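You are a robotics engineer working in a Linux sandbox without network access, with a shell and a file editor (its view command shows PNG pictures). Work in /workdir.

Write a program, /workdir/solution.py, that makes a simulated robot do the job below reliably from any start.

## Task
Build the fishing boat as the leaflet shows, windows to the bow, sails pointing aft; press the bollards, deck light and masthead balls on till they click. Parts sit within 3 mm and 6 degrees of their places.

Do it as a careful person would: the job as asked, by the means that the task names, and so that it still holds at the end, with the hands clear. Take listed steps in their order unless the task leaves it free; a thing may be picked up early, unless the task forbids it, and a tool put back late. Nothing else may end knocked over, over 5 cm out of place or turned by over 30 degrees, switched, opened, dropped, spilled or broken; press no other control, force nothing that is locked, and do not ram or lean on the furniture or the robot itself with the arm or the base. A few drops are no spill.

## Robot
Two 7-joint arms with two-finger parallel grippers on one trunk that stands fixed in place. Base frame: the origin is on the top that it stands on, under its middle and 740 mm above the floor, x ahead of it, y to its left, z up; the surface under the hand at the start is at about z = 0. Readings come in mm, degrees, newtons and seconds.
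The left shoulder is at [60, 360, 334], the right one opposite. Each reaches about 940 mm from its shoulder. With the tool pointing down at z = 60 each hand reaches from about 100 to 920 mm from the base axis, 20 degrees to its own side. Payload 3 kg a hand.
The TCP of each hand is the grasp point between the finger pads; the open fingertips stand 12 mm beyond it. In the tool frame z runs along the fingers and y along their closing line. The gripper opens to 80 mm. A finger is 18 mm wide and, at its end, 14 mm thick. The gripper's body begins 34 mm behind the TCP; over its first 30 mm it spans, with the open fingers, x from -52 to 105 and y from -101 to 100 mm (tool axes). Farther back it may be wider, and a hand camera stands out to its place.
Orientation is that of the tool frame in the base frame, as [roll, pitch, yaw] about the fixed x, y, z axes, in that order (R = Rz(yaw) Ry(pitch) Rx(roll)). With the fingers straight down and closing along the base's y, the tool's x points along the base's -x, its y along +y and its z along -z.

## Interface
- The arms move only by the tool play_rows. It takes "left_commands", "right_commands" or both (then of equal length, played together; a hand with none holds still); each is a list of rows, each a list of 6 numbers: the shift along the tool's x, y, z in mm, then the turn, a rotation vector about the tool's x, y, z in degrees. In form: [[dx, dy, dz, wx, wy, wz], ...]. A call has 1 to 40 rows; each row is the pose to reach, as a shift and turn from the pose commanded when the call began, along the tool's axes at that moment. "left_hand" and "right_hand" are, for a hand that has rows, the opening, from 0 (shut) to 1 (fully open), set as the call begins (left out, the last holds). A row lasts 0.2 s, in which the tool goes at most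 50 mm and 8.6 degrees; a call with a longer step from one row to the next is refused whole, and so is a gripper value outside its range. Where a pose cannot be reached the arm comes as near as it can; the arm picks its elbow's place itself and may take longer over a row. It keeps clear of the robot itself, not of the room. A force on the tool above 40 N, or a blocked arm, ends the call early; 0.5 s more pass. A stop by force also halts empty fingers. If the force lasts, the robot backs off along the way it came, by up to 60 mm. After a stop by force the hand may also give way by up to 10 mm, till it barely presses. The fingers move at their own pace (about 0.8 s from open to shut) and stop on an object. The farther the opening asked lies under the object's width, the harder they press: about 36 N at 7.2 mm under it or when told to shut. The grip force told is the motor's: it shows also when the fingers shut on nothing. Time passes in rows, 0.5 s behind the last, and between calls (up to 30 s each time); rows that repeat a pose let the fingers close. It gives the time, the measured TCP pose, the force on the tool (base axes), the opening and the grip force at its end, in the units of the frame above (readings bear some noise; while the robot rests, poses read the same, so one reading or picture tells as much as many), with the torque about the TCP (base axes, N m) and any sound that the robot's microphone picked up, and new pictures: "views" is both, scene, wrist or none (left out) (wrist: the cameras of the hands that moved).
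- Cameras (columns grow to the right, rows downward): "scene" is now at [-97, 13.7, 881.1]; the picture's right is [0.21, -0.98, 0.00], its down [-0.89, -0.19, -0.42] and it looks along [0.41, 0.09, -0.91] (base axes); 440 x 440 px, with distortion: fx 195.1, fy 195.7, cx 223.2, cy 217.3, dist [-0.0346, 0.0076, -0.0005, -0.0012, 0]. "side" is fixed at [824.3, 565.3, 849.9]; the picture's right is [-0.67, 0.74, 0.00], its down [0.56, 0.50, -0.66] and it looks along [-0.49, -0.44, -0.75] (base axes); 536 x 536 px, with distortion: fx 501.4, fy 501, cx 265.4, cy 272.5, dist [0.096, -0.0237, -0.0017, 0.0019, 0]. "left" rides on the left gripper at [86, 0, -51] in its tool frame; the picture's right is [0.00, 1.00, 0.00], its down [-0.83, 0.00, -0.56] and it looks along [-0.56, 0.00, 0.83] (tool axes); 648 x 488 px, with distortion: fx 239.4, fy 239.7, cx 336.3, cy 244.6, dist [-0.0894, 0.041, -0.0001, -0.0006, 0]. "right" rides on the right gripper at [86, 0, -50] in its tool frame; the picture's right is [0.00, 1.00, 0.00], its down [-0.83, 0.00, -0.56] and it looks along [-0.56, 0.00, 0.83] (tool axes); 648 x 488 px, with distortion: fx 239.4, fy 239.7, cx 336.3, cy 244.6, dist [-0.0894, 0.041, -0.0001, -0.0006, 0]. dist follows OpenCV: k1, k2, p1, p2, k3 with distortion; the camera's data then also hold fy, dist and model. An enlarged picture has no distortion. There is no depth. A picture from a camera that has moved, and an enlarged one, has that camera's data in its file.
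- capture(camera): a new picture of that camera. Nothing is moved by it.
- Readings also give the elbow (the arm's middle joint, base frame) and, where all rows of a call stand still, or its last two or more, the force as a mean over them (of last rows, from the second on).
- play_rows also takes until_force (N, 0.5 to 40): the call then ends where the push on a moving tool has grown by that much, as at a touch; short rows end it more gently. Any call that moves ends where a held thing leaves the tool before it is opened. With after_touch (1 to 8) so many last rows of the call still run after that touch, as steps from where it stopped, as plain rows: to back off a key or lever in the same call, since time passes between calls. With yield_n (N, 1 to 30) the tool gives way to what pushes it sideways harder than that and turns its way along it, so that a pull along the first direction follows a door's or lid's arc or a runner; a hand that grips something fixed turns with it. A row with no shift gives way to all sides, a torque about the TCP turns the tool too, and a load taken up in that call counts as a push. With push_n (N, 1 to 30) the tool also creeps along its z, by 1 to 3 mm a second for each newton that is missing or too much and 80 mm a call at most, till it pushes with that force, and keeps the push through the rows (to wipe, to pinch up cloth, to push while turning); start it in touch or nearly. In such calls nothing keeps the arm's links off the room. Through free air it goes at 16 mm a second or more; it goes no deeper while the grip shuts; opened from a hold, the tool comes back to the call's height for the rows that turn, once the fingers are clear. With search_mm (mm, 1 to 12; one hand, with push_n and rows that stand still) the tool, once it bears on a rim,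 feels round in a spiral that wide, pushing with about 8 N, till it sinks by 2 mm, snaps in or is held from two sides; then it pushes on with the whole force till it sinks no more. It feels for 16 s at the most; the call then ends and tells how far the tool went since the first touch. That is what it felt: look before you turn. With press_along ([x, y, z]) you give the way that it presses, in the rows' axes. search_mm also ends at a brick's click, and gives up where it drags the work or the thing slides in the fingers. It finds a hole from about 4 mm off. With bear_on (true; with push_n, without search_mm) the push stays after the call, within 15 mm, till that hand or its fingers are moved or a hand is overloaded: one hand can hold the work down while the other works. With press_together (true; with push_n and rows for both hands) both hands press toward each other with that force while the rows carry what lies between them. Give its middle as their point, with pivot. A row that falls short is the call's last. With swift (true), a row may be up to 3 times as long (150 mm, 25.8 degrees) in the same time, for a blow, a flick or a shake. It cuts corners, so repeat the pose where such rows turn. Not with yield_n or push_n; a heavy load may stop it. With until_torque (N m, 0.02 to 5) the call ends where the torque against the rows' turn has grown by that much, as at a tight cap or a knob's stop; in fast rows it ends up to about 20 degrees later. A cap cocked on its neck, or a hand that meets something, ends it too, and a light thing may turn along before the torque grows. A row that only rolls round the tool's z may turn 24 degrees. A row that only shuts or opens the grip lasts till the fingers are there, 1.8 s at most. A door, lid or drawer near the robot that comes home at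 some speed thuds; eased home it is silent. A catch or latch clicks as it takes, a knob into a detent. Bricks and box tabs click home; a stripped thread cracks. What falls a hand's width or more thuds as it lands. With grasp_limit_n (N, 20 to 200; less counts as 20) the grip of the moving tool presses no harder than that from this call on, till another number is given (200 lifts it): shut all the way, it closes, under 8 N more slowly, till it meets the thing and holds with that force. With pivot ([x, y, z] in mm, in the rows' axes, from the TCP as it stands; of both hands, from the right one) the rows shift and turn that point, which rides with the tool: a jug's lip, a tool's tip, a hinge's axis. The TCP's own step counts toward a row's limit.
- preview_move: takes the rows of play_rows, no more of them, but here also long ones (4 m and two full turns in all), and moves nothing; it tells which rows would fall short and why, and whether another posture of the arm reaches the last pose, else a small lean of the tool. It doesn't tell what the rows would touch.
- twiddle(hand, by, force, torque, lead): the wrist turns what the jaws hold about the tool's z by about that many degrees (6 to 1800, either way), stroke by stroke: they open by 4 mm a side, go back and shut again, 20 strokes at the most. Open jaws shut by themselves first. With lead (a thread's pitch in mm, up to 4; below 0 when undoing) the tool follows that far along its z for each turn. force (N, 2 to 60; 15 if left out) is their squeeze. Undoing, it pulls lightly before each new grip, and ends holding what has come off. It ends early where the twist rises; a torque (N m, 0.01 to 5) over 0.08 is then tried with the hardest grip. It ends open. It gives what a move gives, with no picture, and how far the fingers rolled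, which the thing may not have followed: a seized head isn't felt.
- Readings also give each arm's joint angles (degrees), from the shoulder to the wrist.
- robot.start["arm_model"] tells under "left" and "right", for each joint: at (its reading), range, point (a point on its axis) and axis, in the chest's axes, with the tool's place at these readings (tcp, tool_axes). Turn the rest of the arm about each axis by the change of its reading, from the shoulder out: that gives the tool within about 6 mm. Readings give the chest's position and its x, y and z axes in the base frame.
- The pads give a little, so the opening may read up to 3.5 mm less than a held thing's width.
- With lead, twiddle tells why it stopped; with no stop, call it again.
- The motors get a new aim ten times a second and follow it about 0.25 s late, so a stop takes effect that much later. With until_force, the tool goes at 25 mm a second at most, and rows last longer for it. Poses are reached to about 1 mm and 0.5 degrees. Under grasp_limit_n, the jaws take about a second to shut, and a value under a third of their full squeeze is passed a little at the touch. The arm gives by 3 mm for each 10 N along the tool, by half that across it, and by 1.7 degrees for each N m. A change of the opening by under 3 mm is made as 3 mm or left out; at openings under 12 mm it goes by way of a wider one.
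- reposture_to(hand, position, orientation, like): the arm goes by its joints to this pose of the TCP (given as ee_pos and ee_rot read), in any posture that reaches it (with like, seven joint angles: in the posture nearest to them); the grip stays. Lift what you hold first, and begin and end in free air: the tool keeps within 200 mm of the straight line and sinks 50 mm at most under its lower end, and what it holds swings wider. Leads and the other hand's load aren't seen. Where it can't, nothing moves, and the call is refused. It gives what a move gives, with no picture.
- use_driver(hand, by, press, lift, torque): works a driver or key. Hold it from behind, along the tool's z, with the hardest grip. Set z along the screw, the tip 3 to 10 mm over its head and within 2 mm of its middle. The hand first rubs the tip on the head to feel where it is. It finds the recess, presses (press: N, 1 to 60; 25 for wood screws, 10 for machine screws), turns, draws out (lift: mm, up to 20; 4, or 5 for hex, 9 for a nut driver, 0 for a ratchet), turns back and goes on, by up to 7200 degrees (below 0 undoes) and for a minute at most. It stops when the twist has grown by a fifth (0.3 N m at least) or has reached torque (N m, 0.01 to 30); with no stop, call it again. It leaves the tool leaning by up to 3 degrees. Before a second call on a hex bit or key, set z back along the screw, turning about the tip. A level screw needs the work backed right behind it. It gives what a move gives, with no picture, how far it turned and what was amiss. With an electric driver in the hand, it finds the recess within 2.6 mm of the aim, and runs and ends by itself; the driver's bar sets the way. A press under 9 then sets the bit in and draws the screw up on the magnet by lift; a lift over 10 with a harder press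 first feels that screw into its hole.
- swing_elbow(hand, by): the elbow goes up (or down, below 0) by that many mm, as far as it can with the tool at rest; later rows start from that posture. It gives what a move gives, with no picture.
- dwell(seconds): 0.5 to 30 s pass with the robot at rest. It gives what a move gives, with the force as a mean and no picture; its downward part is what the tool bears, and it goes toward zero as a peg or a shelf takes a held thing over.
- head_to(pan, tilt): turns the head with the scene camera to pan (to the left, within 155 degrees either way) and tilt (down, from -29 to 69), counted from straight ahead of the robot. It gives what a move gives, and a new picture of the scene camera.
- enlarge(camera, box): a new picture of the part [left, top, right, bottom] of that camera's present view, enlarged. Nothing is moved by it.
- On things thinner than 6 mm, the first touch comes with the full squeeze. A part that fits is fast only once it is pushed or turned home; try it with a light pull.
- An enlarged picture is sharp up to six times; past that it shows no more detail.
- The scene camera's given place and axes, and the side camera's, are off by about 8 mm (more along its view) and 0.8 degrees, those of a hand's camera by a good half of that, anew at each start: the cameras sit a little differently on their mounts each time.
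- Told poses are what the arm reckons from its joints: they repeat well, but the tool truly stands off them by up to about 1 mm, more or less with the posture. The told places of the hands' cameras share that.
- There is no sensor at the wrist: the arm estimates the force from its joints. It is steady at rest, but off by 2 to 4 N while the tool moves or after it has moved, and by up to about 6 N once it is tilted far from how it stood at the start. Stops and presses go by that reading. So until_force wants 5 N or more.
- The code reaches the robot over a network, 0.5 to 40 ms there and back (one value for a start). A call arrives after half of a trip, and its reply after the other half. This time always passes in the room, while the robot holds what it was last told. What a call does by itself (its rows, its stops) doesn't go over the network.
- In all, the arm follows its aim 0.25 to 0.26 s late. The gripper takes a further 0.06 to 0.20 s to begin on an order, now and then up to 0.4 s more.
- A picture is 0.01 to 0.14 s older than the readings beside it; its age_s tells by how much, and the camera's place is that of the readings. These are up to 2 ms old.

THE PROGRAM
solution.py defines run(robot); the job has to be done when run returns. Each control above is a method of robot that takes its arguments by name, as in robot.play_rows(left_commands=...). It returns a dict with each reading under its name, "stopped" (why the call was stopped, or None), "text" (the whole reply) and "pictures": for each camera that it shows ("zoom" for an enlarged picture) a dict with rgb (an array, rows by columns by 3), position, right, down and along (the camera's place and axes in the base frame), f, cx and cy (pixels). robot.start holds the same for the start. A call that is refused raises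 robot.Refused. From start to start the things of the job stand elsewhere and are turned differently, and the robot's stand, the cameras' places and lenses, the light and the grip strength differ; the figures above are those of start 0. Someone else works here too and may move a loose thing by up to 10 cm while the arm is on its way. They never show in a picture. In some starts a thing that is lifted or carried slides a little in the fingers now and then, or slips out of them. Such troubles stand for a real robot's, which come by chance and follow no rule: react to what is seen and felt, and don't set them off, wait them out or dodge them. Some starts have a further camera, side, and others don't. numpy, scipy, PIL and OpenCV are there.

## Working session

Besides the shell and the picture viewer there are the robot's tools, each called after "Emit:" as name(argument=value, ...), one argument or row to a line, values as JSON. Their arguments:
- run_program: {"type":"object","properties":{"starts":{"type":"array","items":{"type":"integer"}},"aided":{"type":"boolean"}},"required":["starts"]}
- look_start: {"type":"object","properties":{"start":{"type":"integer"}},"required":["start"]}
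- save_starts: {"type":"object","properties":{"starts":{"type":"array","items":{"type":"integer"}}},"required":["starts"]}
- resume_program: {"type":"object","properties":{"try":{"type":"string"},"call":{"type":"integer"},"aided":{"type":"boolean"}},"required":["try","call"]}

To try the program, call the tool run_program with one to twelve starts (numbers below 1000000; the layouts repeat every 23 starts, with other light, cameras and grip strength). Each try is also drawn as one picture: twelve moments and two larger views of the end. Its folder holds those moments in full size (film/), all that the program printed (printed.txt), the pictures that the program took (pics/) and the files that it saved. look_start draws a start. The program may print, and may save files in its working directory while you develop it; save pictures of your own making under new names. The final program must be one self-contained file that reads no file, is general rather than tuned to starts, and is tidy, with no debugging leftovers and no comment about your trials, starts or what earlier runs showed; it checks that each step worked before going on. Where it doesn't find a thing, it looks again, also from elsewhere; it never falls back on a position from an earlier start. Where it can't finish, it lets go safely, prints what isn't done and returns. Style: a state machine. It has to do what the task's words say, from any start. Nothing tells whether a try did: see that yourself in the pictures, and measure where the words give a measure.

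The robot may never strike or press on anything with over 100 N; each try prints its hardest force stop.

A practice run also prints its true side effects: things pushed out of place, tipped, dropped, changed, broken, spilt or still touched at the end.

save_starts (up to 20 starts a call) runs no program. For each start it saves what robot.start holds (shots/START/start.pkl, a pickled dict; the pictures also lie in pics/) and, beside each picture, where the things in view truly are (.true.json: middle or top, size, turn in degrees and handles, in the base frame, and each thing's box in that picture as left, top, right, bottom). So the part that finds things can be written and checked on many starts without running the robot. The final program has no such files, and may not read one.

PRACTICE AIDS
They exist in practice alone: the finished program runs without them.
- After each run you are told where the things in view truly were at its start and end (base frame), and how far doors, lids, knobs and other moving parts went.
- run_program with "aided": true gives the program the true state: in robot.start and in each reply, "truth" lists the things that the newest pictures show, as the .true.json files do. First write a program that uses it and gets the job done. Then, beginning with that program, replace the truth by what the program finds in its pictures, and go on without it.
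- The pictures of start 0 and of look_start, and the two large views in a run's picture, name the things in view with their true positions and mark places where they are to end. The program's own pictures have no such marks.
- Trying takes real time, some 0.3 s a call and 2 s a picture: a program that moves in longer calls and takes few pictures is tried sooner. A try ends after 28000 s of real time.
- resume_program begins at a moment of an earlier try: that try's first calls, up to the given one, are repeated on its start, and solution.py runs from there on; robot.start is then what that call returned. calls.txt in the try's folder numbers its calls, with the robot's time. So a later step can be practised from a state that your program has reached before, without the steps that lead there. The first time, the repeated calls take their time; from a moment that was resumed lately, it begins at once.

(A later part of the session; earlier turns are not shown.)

```bash
cd /workdir && awk '/== carry starboard/{f=1} /== plan orange/{f=0} f' runs/021_start1/log.txt | grep -v "rows1 \[.* -1.4\|Router\|find:" | cut -c1-190 | head -50; cat > /tmp/t4.py <<'EOF'
exec(open('/workdir/dev/ev.py').read())
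ims=[]
for e in looks('21_1'):
    if e['step']=='starboard bollard' and e['state'] in('aim','press','check','carry') and 'close_view' in e['caller']:
        b,h,v=stage(e); st=next(s for s in STEPS if s.name==e['step'])
        P=h.load.pose if h.load else b.world.hull.pose@frame(st.seat)
        ims.append(crop(v,BOLLARD.shape,[P],300,f"{e['call']} {e['state']}",1.5))
sheet(ims,4)
EOF
python3 /tmp/t4.py
```

```text
[133] == carry starboard bollard t=148
[135]   track: hull True (329.65 67.78 -0.15 | yaw 89.2 lean 0.0) 0.1s
[136]   measure_grip: [-0.2, 0.0, 0.4, -0.0, -0.1, -0.0] share 0.45 part (352.31 -96.46 111.00 | yaw 119.4 lean 0.7) 0.2s
[137]   measure_grip: [-0.1, 0.0, -0.1, -0.0, 0.0, 0.0] share 0.46 part (352.35 -96.34 111.07 | yaw 119.4 lean 0.7) 0.2s
[137]   measure_seat: (352.97 -97.33 61.71 | yaw 89.3 lean 0.0) hull (329.14 67.60 -0.29 | yaw 89.3 lean 0.0) 0.3s
[137] == aim starboard bollard t=150
   [138] r rows5 [ 1.1 -0.  37.3 -0.1  0.7 -0. ] until_force=14 -> [353.7, -97.9, 91.0] F [-0.4, -1.3, 0.0] w 13.3 36.2 
[139]   measure_grip: [0.0, 0.0, 1.0, -0.0, -7.5, 0.0] share 0.41 part (352.57 -95.64 72.67 | yaw 118.9 lean 7.7) 0.2s
   [140] r rows4 [  0.2   0.1 -37.6   0.    0.    0. ]  -> [353.3, -98.6, 129.0] F [-1.8, -1.7, 0.7] w 13.3 36.0 
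[140] == plan starboard bollard t=154
[140] == carry starboard bollard t=154
[142]   track: hull True (329.14 67.60 -0.29 | yaw 89.3 lean 0.0) 0.1s
[143]   measure_grip: [0.0, -0.1, 0.0, 0.0, 0.0, 0.0] share 0.31 part (353.28 -97.14 111.29 | yaw 134.3 lean 0.2) 0.2s
[144]   measure_grip: [0.9, 0.0, 0.4, 0.0, -5.1, -0.0] share 0.38 part (352.91 -96.84 111.12 | yaw 134.3 lean 5.3) 0.2s
[144]   measure_seat: (353.17 -97.36 61.92 | yaw 89.3 lean 0.0) hull (329.20 67.55 -0.05 | yaw 89.3 lean 0.0) 0.3s
[144] == aim starboard bollard t=156
   [145] r rows5 [-6.3  0.2 36.7 -0.   5.3 -0. ] until_force=14 -> [352.3, -96.0, 93.7] F [-0.8, -0.5, 2.2] w 13.3 36.1 
[146]   measure_grip: [0.0, 0.0, -0.5, -0.0, 0.1, -0.0] share 0.33 part (352.71 -97.00 75.27 | yaw 134.3 lean 0.1) 0.2s
[146] == press starboard bollard t=158
   [147] r rows8 [-2.7 -0.  11.4  0.   0.   0. ] until_force=7 -> [352.1, -96.4, 89.0] F [-0.7, -0.5, 1.4] w 13.3 36.0 stopped in row 5 (right hand): the force on the tool changed by as much
   [148] r rows1 [-0.3 -0.   1.4  0.   0.   0. ]  -> [352.1, -96.4, 89.0] F [-1.1, -1.5, 4.5] w 13.3 35.9 
   [149] r rows1 [-0.2  0.1  1.4  0.   0.   0. ]  -> [352.1, -96.3, 89.0] F [-2.2, -3.0, 10.2] w 13.3 36.0 
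   [150] r rows1 [-0.2  0.4  1.4  0.   0.   0. ]  -> [352.1, -96.4, 89.0] F [-3.2, -1.3, 12.6] w 13.3 35.9 
   [151] r rows1 [-0.5  0.3  1.3  0.   0.   0. ]  -> [352.0, -96.4, 89.0] F [-1.1, -2.5, 17.4] w 13.3 35.9 
   [152] r rows1 [-0.1  0.2  1.4  0.   0.   0. ]  -> [352.0, -96.3, 89.0] F [-1.7, -3.5, 20.8] w 13.3 36.2 
   [153] r rows1 [-0.1  0.4  1.4  0.   0.   0. ]  -> [352.3, -96.1, 88.8] F [-1.9, -2.0, 22.7] w 13.3 36.5 
   [154] r rows1 [-0.3  0.3  1.4  0.   0.   0. ]  -> [352.8, -96.5, 88.4] F [-1.7, -2.3, 24.8] w 13.3 36.6 
   [155] r rows1 [-0.2  0.3  1.4  0.   0.   0. ]  -> [352.9, -96.6, 88.2] F [-0.4, -2.8, 28.2] w 13.3 35.9 
   [156] r rows1 [-0.   0.2  1.4  0.   0.   0. ]  -> [353.0, -96.6, 88.0] F [-1.1, -4.6, 34.1] w 13.3 35.6 
   [157] r rows1 [ 2.1 -0.  -9.   0.   0.   0. ]  -> [352.0, -97.6, 88.0] F [0.8, 1.2, 5.0] w 13.3 36.1 
[158]   measure_grip: [0.1, 0.1, 5.6, -0.0, -7.4, 0.0] share 0.45 part (352.41 -98.38 64.37 | yaw 134.3 lean 7.5) 0.2s
[158] == let_go starboard bollard t=167
   [159] r rows1 [0. 0. 0. 0. 0. 0.] right_hand=0.28 -> [352.0, -97.7, 87.9] F [-0.6, -0.7, 0.8] w 22.4 0.1 
   [160] r rows4 [  9.6  -0.1 -41.1   0.    0.    0. ]  -> [351.0, -99.1, 128.2] F [-0.4, 0.1, 1.0] w 22.4 0.2 
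[160] == check starboard bollard t=170
[161]   measure_fitted: 1 cover 0.29 share 0.15 off [0.0, -0.02, -0.02] [0.0, -0.0, -0.0] 0.1s
[163]   track: hull True (329.20 67.55 -0.05 | yaw 89.3 lean 0.0) 0.1s
[164]   measure_fitted: 2 cover 0.31 share 0.09 off [-0.01, -0.01, -0.01] [-0.0, -0.0, -0.0] 0.1s
[164] == push_home starboard bollard t=173
   [166] r rows1 [0. 0. 0. 0. 0. 0.] right_hand=0.0 -> [353.4, -97.4, 170.3] F [-1.6, -0.6, 1.3] w 0.0 25.8 
[167]   track: hull True (329.20 67.55 -0.05 | yaw 89.3 lean 0.0) 0.1s
   [168] r rows15 [-0.1  0.3 73.3  0.   0.   0. ] until_force=7 -> [353.1, -97.2, 96.5] F [-1.3, -0.3, 0.6] w 0.0 25.3 
   [169] r rows1 [-0.   0.   1.4  0.   0.   0. ]  -> [353.2, -97.3, 95.3] F [-2.0, -0.1, 1.1] w 0.0 25.7 
   [170] r rows1 [-0.1  0.   1.4  0.   0.   0. ]  -> [353.3, -97.1, 94.3] F [-1.7, -0.6, 1.2] w 0.0 25.5 
   [171] r rows1 [-0.   0.1  1.4  0.   0.   0. ]  -> [352.5, -97.4, 92.6] F [-1.8, -1.6, 1.2] w 0.0 25.9 
   [172] r rows1 [0.  0.2 1.4 0.  0.  0. ]  -> [352.7, -97.6, 91.2] F [-1.9, -2.2, 1.8] w 0.0 26.2 
   [173] r rows1 [0.1 0.3 1.4 0.  0.  0. ]  -> [352.8, -98.5, 90.2] F [-1.7, -1.5, 1.8] w 0.0 26.0 
   [174] r rows1 [0.  0.2 1.4 0.  0.  0. ]  -> [353.1, -98.3, 88.6] F [-1.9, -0.8, 1.5] w 0.0 25.8 
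   [175] r rows1 [-0.   0.1  1.4  0.   0.   0. ]  -> [352.3, -98.6, 87.4] F [-2.3, -0.4, 1.8] w 0.0 26.4 
   [176] r rows1 [-0.1  0.1  1.4  0.   0.   0. ]  -> [352.7, -98.3, 87.2] F [-2.8, -1.3, 6.9] w 0.0 26.1 
```

View /workdir/v/a.png

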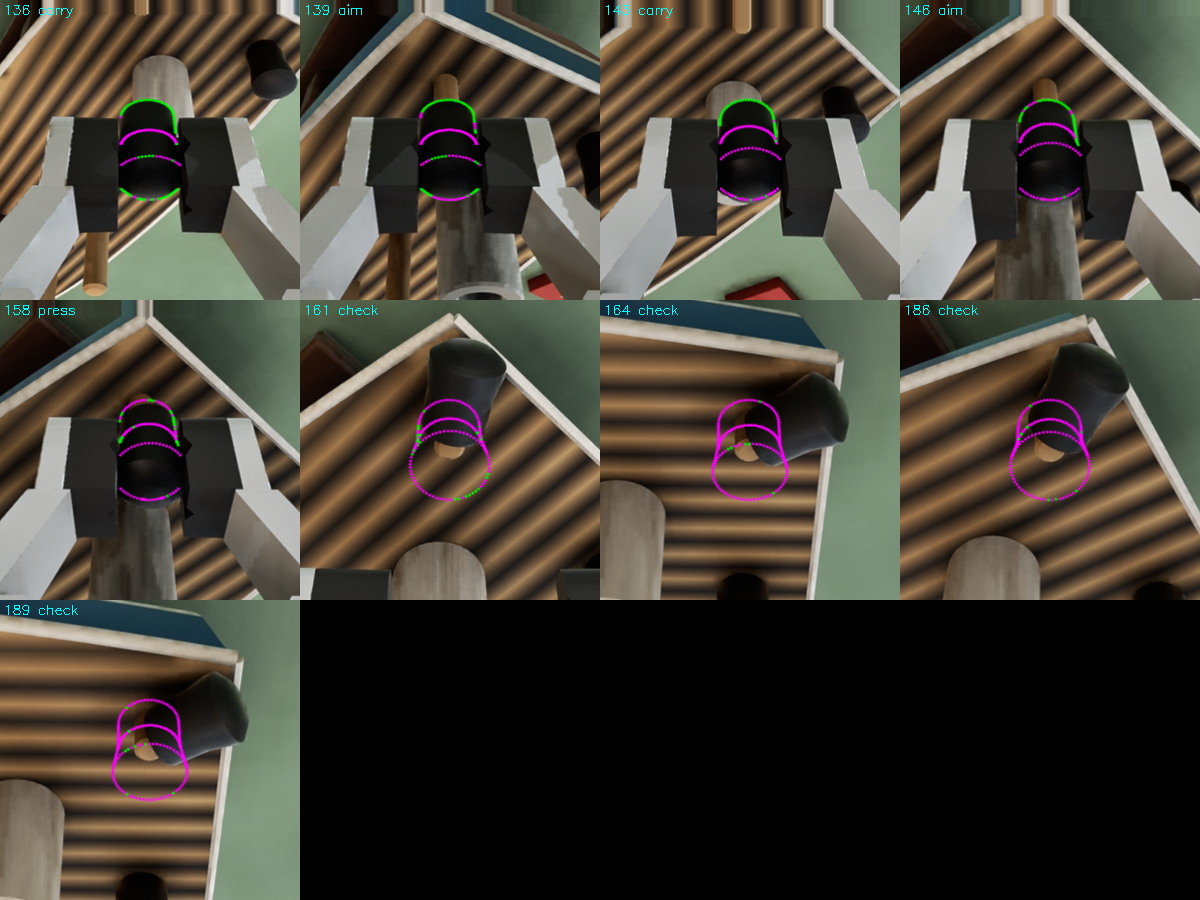

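```bash
cd /workdir && cat > /tmp/e5.py <<'EOF'
import sys; sys.path.insert(0,'dev'); from ed import *
# ---- windows
sub('d_kit.py','''    reversible: bool = False        # it is the same upside down
''','''    reversible: bool = False        # it is the same upside down
    windows: tuple = ()             # (middle, outward normal) of each
''')
sub('d_kit.py','''360, (46, 40), (22, 28), (0, 32))''','''360, (46, 40), (22, 28), (0, 32),
                  windows=(*(((20, y, 20), (1, 0, 0)) for y in (-13.6, 0, 13.6)),
                           *(((9, 23 * side, 20), (0, side, 0)) for side in (1, -1))))''')
sub('i_scout.py','''def examine(view''','''def facing(views, kind, pose):
    """Above 0 where the pictures show a part's windows as in that pose, below 0 where they show it end for end."""
    vote = 0.0
    for view, (middle, normal), way in itertools.product(views, kind.windows, (1, -1)):
        placed = pose @ frame(yaw=90 - 90 * way)
        points = carry(placed, middle + np.cross(normal, grid(*[(-2, 2)] * 3)))
        frontal = max(unit(view.eye - points[0]) @ placed[:3, :3] @ normal - 0.15, 0)
        walled = view.sample(view.mask(kind.colours[0]), points)
        vote += way * frontal * np.mean(view.shows(points, view.screens, 1) * (1 - 2 * walled))
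    return vote


def faced(views, part, pose):
    """The pose, turned end for end if the part's windows say so; in doubt, the way that it was known to stand."""
    known = 0 if part.pose is None else 0.1 * pose[:3, 0] @ part.pose[:3, 0]
    return pose @ frame(yaw=180) if part.kind.windows and facing(views, part.kind, pose) + known < 0 else pose


def examine(view''')
sub('i_scout.py','''            part.put(best.pose)
        return doubt(part) < 140''','''            part.put(faced([view], part, best.pose))
        return doubt(part) < 140''')
sub('i_scout.py','''            pose, found = sighting.pose, sighting.credible''','''            pose, found = faced([view], part, sighting.pose), sighting.credible''')
# ---- seats on a leaning mast
between('i_scout.py','        if step.on is None:\n            return hull','    def measure_fitted','''        if step.on:
            carrier = world.parts[step.on]
            if step.kind is BALL:
                self.measure_lean(view, step.on)
            wide.screens = view.screens = world.screens([carrier])
            spread = (0.5, 0.5, 0.3, 0.1, 0.1, 2) if carrier.kind.period else (0.2, 0.2, 0.1, 0.7, 0.7, 0)
            carrier.put(refine([wide, view], carrier.shape, carrier.pose, spread, (10, 7, 5, 3, 2, 2))[0], world.hull)
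        return world.seat(step)

    def measure_lean(self, view, mast):
        """Finds how far its sail's weight has pulled a mast aft, in the play of the socket."""
        world, sail = self.world, next(step for step in STEPS if step.on is mast and step.racked)
        bottom = sail.seat[2] - mast.seat[2]
        shape = rigged_mast_shape(bottom, bottom + sail.kind.shape.high[2])
        view.screens = world.screens([world.parts[mast], world.parts[sail]])
        leans = grid(span(2.25, 0.75), span(2.25, 0.75), [0.0])
        poses = [world.hull.pose @ frame(mast.seat, rotation=spin(lean - [0, RAKE, 0])) for lean in leans]
        pose = search(view, shape, poses, grid(span(0.8, 0.4), span(0.8, 0.4), [0.0]),
                      1 / (1 + 0.04 * np.linalg.norm(leans, axis=1, keepdims=True)))
        pose, _ = refine([view], shape, pose, (0.3, 0.3, 0.1, 0.5, 0.5, 0), (5, 3, 2))
        world.parts[mast].put(pose, world.hull)
        world.parts[sail].put(pose @ frame(bottom * UP, yaw_of(world.parts[sail].local)), world.hull)

''')
sub('i_scout.py','class Scout:','class Scout:')
sub('i_scout.py','ON_TABLE = (3, 3, 0, 0, 0, 4)       # how freely a fit may move a thing that rests on the table\n','ON_TABLE = (3, 3, 0, 0, 0, 4)       # how freely a fit may move a thing that rests on the table\nRAKE = 1.4                          # about how many degrees a mast leans aft under its sail\n')
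sub('f_world.py','''    def other(self, arm):''','''    def seat(self, step):
        """Where a step's part is to sit: on the hull, or on the part that carries it."""
        if step.on is None:
            return self.hull.pose @ frame(step.seat)
        return self.parts[step.on].pose @ frame(np.subtract(step.seat, step.on.seat))

    def other(self, arm):''')
sub('d_kit.py','''    on: str = None                  # the part that it is set on, if that is not the hull''','''    on: "Step" = None               # the part that it is set on, if that is not the hull''')
between('d_kit.py','STEPS = [',None,'''CABIN_ROOF = Step("cabin roof", ROOF, (SQUARE_POST, 0, 120), 16)
FORE_MAST = Step("fore mast", MAST, (FORE_SOCKET, 0, DECK), 23, (75, 35, RACK_TOP))
AFT_MAST = Step("aft mast", MAST, (AFT_SOCKET, 0, DECK), 35, (-75, 35, RACK_TOP))
STEPS = [
    Step("winch drum", WINCH, (WINCH_PEG, 0, DECK), 18),
    Step("port bollard", BOLLARD, (STERN_PEGS, 26, DECK), 9),
    Step("starboard bollard", BOLLARD, (STERN_PEGS, -26, DECK), 9),
    Step("orange fish load", fish_load("orange"), (HOLD + 19, 0, DECK), 7.5),
    Step("teal fish load", fish_load("teal"), (HOLD - 19, 0, DECK), 7.5),
    Step("deckhouse", DECKHOUSE, ((SQUARE_POST + ROUND_POST) / 2, 0, DECK), 74),
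    Step("smokestack", SMOKESTACK, (ROUND_POST, 0, 88), 32),
    Step("wheelhouse", WHEELHOUSE, (SQUARE_POST, 0, 88), 48),
    CABIN_ROOF,
    Step("deck light", DECK_LIGHT, (SQUARE_POST, 0, 128), 8),
    Step("red side lamp", lamp("red"), (SQUARE_POST, 20.5, 128), 7, on=CABIN_ROOF),
    Step("green side lamp", lamp("green"), (SQUARE_POST, -20.5, 128), 7, on=CABIN_ROOF),
    FORE_MAST,
    AFT_MAST,
    Step("mast collar", COLLAR, (FORE_SOCKET, 0, 85), 117, on=FORE_MAST, early=(0, 15, 30, 45, 60, 75)),
    Step("orange sail", ORANGE_SAIL, (FORE_SOCKET, 0, 101), 101, (75, -35, RACK_TOP), FORE_MAST),
    Step("white sail", WHITE_SAIL, (AFT_SOCKET, 0, 97), 105, (-40, -35, RACK_TOP), AFT_MAST, (0, 3, 6, 10)),
    Step("fore masthead ball", BALL, (FORE_SOCKET, 0, 192), 10, on=FORE_MAST),
    Step("aft masthead ball", BALL, (AFT_SOCKET, 0, 192), 10, on=AFT_MAST),
]
''')
s=open('src/d_kit.py').read()
a=s.index('def rack_shape'); s=s[:a].replace('FORE_MAST','FORE_SOCKET').replace('AFT_MAST','AFT_SOCKET')+s[a:]
s=s.replace('FORE_SOCKET, AFT_SOCKET, WINCH_PEG, HOLD, SQUARE_POST, ROUND_POST, STERN_PEGS = 102.6, -135.6, 140.6, 31.6, -43, -90, -164.6','WINCH_PEG, FORE_SOCKET, HOLD = 140.6, 102.6, 31.6                           # places along the hull\nSQUARE_POST, ROUND_POST, AFT_SOCKET, STERN_PEGS = -43, -90, -135.6, -164.6')
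open('src/d_kit.py','w').write(s)
EOF
python3 /tmp/e5.py; python3 build.py dev/tail.py dev/opt.py; cat > /tmp/t5.py <<'EOF'
exec(open('/workdir/dev/ev.py').read())
for run_ in runs('21'):
    out=[]
    for e in looks(run_):
        if 'wide' in e['caller']: continue
        T=[t for t in truth_at(run_,e['call']) if 'wheelhouse' in t['name']]
        P=e['things']['wheelhouse'][0]
        if not T or not(e['step']=='wheelhouse' or 'identify' in e['caller']): continue
        t=T[0]
        try: b,h,v=stage(e)
        except Exception: continue
        if not v.frames(np.array([t['centre']],float),60)[0]: continue
        part=b.by['wheelhouse']; v.screens=b.world.screens([part])
        pose=frame(np.array(t['centre'])-16*UP,t['yaw'])
        out.append(f"{e['call']}{(e['state'] or '?')[:3]}:{facing([v],WHEELHOUSE,pose):.2f}")
    _print(run_,*out)
EOF
python3 /tmp/t5.py
```

```text
21_0 18cal:1.71 289app:0.84 292app:0.84 294tak:1.24 296tak:1.69 303car:1.68 304car:1.68 306aim:1.67 308aim:1.70 325che:0.74
21_1 51sea:1.14 295app:0.34 297tak:0.59 299tak:0.97 306car:0.97 307car:0.98 309aim:0.97 314che:0.36
21_2 57sea:0.00
21_4 17cal:1.83
21_5 45sea:0.93 284app:0.83 287app:0.83 289tak:1.24 291tak:1.74 297car:1.68 298car:1.68 300aim:1.67 302aim:1.68 304aim:1.69 309che:0.69
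21_9 19cal:1.99 75sea:1.93 280app:0.15 282tak:0.36 284tak:0.66 301car:0.66 302car:0.66 304aim:0.65 309che:0.19
```

```bash
cd /workdir && cat > /tmp/e6.py <<'EOF'
import sys; sys.path.insert(0,'dev'); from ed import *
J='j_builder.py'
between(J,'GENTLE_PRESS, FIRM_PRESS =','TOLERANCES','''TRIAL_PRESS, GENTLE_PRESS, FIRM_PRESS = 9.0, 15.0, 29.0     # N: on a rim, against rubbing, and to make a part click
# Where to feel for a peg, from its measured place: along the camera's view, where that is least sure, and across.
FEELERS = ((0, 0), (1.7, 0), (-1.7, 0), (0, 1.7), (0, -1.7), (3.4, 0), (-3.4, 0), (0, 0))
''')
sub(J,'    AIM = enum.auto()\n','    SIGHT = enum.auto()\n    AIM = enum.auto()\n')
between(J,'    def carry(self):','    def has_slid','''    def carry(self):
        """Brings the held part over its target, and looks how it sits in the fingers."""
        transfer = self.transfer
        if transfer.place is None:
            self.replan_place([self.planner.seats(self.step), self.free_spots()][transfer.targets.aside:])
        self.go(transfer.place, transfer.idle)
        self.scout.measure_grip(self.hand)
        if self.has_slid():
            return State.PLAN
        self.feelers = list(FEELERS)
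        return State.SET_ASIDE if transfer.targets.aside else State.SIGHT

''')
between(J,'    def seated_tool','    def last_height','''    def sight(self):
        """Measures the seat from above. A ball would hide its masthead, so the hand draws back from that."""
        hand, top = self.hand, self.hand.pose[2, 3]
        if self.step.kind is BALL:
            hand.glide(hand.pose @ frame(18 * CAMERA_MOUNT[:3, 1]), 10, until_force=10)
        wide = self.scout.wide(hand)
        if self.scout.track(wide, self.world.hull) is False:
            return State.LOOK_ROUND
        self.seat = self.scout.measure_seat(hand, self.step, wide)
        hand.way_out = top
        return State.AIM

    def seated_tool(self, height):
        """The tool's pose with the held part that high over its seat."""
        return aligned(self.part.kind, self.seat, self.part.pose) @ frame(height * UP) @ self.hand.grip

    def height(self):
        """How high the held part is over its seat."""
        return (inverse(self.seat) @ self.part.pose)[2, 3]

''')
between(J,'    def aim(self):','    def let_go','''    def aim(self):
        """Brings the held part close over its peg, looking again at how it sits in the fingers."""
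        hand, across = self.hand, self.hand.pose[:3, 1]
        feeler = np.dot(self.feelers.pop(0), [np.cross(across, UP), across])
        for _ in range(3):
            if not hand.glide(shifted(self.seated_tool(self.step.slide + LAST_LOOK), feeler), 8, until_force=14):
                self.world.refused[hand.arm].append(self.transfer.place.posture)
                raise Blocked(f"something is in the way over the {self.step.name}'s place")
            self.scout.measure_grip(hand)
            if self.has_slid():
                hand.withdraw()
                return State.PLAN
            if gap(hand.pose, shifted(self.seated_tool(self.height()), feeler)) < 0.7:
                break
        hand.tare()
        return State.PRESS if self.step.kind.clicks else State.SET_ON

    def sink(self, height, pace):
        """Goes down along the peg till the held part is that high over its seat, or meets something."""
        self.hand.glide(shifted(self.hand.pose, (height - self.height()) * self.seat[:3, 2]), pace, until_force=7)

    def bear_down(self, force, travel):
        """Presses on the held part, and looks whether it has given way in the fingers instead."""
        self.hand.press(force, travel)
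        if not self.hand.clicked:
            self.scout.measure_grip(self.hand, pressed=True)

    def lower(self, height, pace):
        """Brings the held part down to that height, pressing gently where it rubs; tells whether it got there."""
        for _ in range(4):
            self.sink(height, pace)
            stop = self.height()
            if stop > height + 1:
                self.bear_down(GENTLE_PRESS, min(stop - height, 5))
            if self.height() < height + 1 or self.height() > stop - 3:
                break
        return self.height() < height + 2.5

    def set_on(self):
        """Slides the part down its peg, slowly at first."""
        end = self.last_height()
        if self.lower(max(self.step.slide - 4.5, end), 1.5) and (self.lower(end, 4) or self.height() < end + 10):
            return State.LET_GO
        return State.LIFT_OFF

    def press(self):
        """Presses the held part on: lightly till it is past the rim of its peg, and only then firmly."""
        self.sink(self.last_height() + 1, 1.5)
        for force, depth in ((TRIAL_PRESS if self.feelers else FIRM_PRESS, 2.5), (FIRM_PRESS, 4)):
            self.bear_down(force, self.height() + 1.2)
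            if self.hand.clicked:
                break
            if self.height() > self.step.slide - depth:
                return State.LIFT_OFF
        return State.LET_GO

    def lift_off(self):
        """The part has met the rim of its peg: lifts it, to try a little to the side."""
        self.hand.glide(self.hand.pose @ inverse(self.hand.grip) @ frame(max(self.step.slide + 2 - self.height(), 2) * UP)
                        @ self.hand.grip, 4)
        self.hand.withdraw()
        if not self.feelers:
            raise Trouble(f"the {self.step.name} doesn't go on")
        return State.SIGHT

''')
sub(J,'''            hand.dive()
            way = carry''','''            hand.dive()
            hand.clicked = False
            way = carry''')
sub(J,'''            hand.tare()
            hand.clicked = False
''','''            hand.tare()
''')
between(J,'    def check(self):','    def free_hands','''    def inspect(self):
        """Measures the part on the boat, from a second side where one picture leaves doubt; tells whether it is there."""
        step, part = self.step, self.part
        views = [self.scout.close_view(self.hand, part, 14)]
        sighting = self.scout.measure_fitted(views, step)
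        unsure = step.kind.windows and facing(views, step.kind, part.pose) < 0.3
        if unsure or not sighting.credible or np.greater(self.faults(step), TOLERANCES).any():
            view = self.look_from_abeam(part, 200)
            sighting = self.scout.measure_fitted([*views, view], step) if view else sighting
        return sighting.cover > 0.3 and sighting.share > 0.3

    def check(self):
        """A part is in its place once it has clicked, or is seen there. Else it is pressed, taken anew or looked for."""
        step, part = self.step, self.part
        if not (step.kind.clicks and self.hand.clicked):
            if not self.inspect():
                self.unchecked = False
                return self.miss(part, part.pose[:3, 3], 150.0)
            proud, turned = np.greater(self.faults(step), TOLERANCES)
            if self.pushes < 2 and (proud or step.kind.clicks):
                return State.PUSH_HOME
            if turned or self.faults(step)[0] > 5:
                self.unchecked = False
                return State.PLAN
        part.local = frame(step.seat, yaw_of(part.local))
        self.todo.pop(0)
        self.unchecked, self.attempts = False, 0
        self.world.forget_refusals()
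        return State.PLAN

''')
sub('i_scout.py','seat = aligned(kind, self.world.hull.pose @ frame(step.seat), part.pose)','seat = aligned(kind, self.world.seat(step), part.pose)')
sub('i_scout.py','part.put(best.pose, self.world.hull)','part.put(faced(views, part, best.pose), self.world.hull)')
between('g_plan.py','    def boxed_in',None,'''    def boxed_in(self, todo, step, bare):
        """Whether a step's part will be out of the hands' reach, or much harder to take, when its turn comes."""
        part = self.world.parts[step]

        def cost_aside():
            transfer = self.transfer(part, self.free_spots(part, bare), self.rough_picks(part))
            return transfer.cost if transfer else np.inf

        with self.ahead(todo, step):
            if self.transfer(part, self.seats(step)):
                return False
            later = cost_aside()
        return later == np.inf or cost_aside() < later - 3
''')
EOF
python3 /tmp/e6.py; python3 build.py dev/tail.py dev/opt.py; python3 -c "import ast;ast.parse(open('solution.py').read())"; cat dev/p7.py; cat dev/p2.py | head -50
```

```text
import sys; AA=sys.argv[1:]; exec(open("/workdir/dev/p3.py").read().split("def why")[0]); A=AA
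cases=[c for f in sorted(glob.glob('/workdir/dev/cases*.pkl')) for c in pickle.load(open(f,'rb'))]
def world(c):
    b=load(c['label']); W=b.world; by=restore(W,c['snap'])
    for a in W.arms: W.postures[a]=c['q'][a.name]
    return W,next(a for a in W.arms if a.name==c['arm']),[by[n] for n in c['skip']]
if __name__=='__main__':
  for k,c in enumerate(cases):
    if A and A[0]!='all' and str(k) not in A: continue
    W,arm,skip=world(c); ends=np.array([W.postures[arm],c['goal']]); t0=time.time()
    r=find_route(W,arm,c['goal'],c['sph'],skip) if A else None
    if A:
        m=None if r is None else min(W.arm_room(arm,np.linspace(a,b,30),c['sph'],skip).min() for a,b in itertools.pairwise([ends[0],*r]))
        _print(k,c['label'],None if r is None else (len(r),round(m,1),int(np.abs(np.diff([ends[0],*r],axis=0)).max(1).sum())),'%.0fs'%(time.time()-t0),end=' | ',flush=True)
    else: _print(k,c['label'],len(c['snap']['done']),arm.name,W.arm_room(arm,ends,c['sph'],skip),ends.round().astype(int).tolist())
import sys; A=sys.argv[1:]; sys.argv=['x']; exec(open('/workdir/dev/replay.py').read().split("if __name__")[0])
import io
LOG=io.StringIO()
class R: n=0
REC=R
def load(n):
    d=json.loads(open(rundir(n)+'/snaps.jsonl').readline())
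    b=Builder(Fake(n)); restore(b.world,d); W=b.world
    if int(n.split('_')[0])<13: W.table[:,1]=W.table[:,1]
    for h in b.hands.values(): W.postures[h.arm]=np.array(d['hands'][h.name]['q']); W.openings[h.arm]=80
    b.scout.bare[:]=True
    return b
def routes(b,T):
    W=b.world; part=T.part
    h=b.hands[T.pick.arm]; o=W.other(h.arm)
    r0=find_route(W,o,T.idle,b.hands[o].spheres()); W.postures[o]=T.idle
    W.openings[h.arm]=T.hold['opening']
    r1=find_route(W,h.arm,T.pick.posture,h.spheres())
    W.postures[h.arm]=T.pick.posture; h.load=part; h.grip=T.hold['grip']; part.parent=None; h.stand(shifted(T.pick.pose,APPROACH*UP)); W.openings[h.arm]=T.hold['width']
    r2=find_route(W,h.arm,T.place.posture,h.spheres(),[part]); h.load=None
    W.postures[h.arm]=T.place.posture
    return ' '.join('NOROUTE' if x is None else str(len(x)) for x in (r0,r1,r2))
def offline(n,only=None):
    b=load(n); W=b.world; tries=0; t00=time.time()
    if only: b.cramped=[]
    while b.todo:
        t0=time.time(); T=None
        if not only or only in b.step.name:
            T=b.next_transfer()
            dt=time.time()-t0; t0=time.time()
            msg=routes(b,T)+' %.1fs'%(time.time()-t0) if T else ''
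            if VERB or not T or T.targets.aside or 'NOR' in msg or T.cost>19 or dt>25: _print(n,b.step.name[:14].ljust(14),tr(T) if VERB else tr(T).split(' q ')[0],'%.1fs'%dt,msg,flush=True)
        if T and T.targets.aside and tries<6: T.part.put(T.targets.poses[T.place.index]); tries+=1; continue
        tries=0; W.parts[b.step].put(W.hull.pose@frame(b.step.seat),W.hull); b.todo.pop(0)
    _print(n,'total %.0fs'%(time.time()-t00),flush=True)
VERB=0
if __name__=='__main__':
    only=None
    for a in A:
        if a=='v': VERB=1
        elif a[0].isalpha(): only=a
        else: offline(a,only)
```

```bash
cd /workdir && cat > /tmp/e7.py <<'EOF'
import sys; sys.path.insert(0,'dev'); from ed import *
between('j_builder.py','        self.hand.glide(self.hand.pose @ inverse(self.hand.grip)','        self.hand.withdraw()\n        if not self.feelers','')
EOF
python3 /tmp/e7.py; python3 build.py dev/tail.py dev/opt.py; ls runs/*/snaps.jsonl | sed 's/runs\/0//; s/_start/_/; s/\/snaps.jsonl//' | tr '\n' ' '; du -sh runs; df -h /workdir | tail -1; python3 -m pyflakes solution.py 2>/dev/null | head
```

```text
10_0 10_1 10_10 10_11 10_2 10_3 10_4 10_6 10_7 10_8 10_9 11_13 11_16 11_19 13_0 13_1 13_9 20_0 20_1 20_2 20_9 21_0 21_1 21_2 21_4 21_5 21_9 814M	runs
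/dev/vda        252G  2.5G   79G   4% /
```

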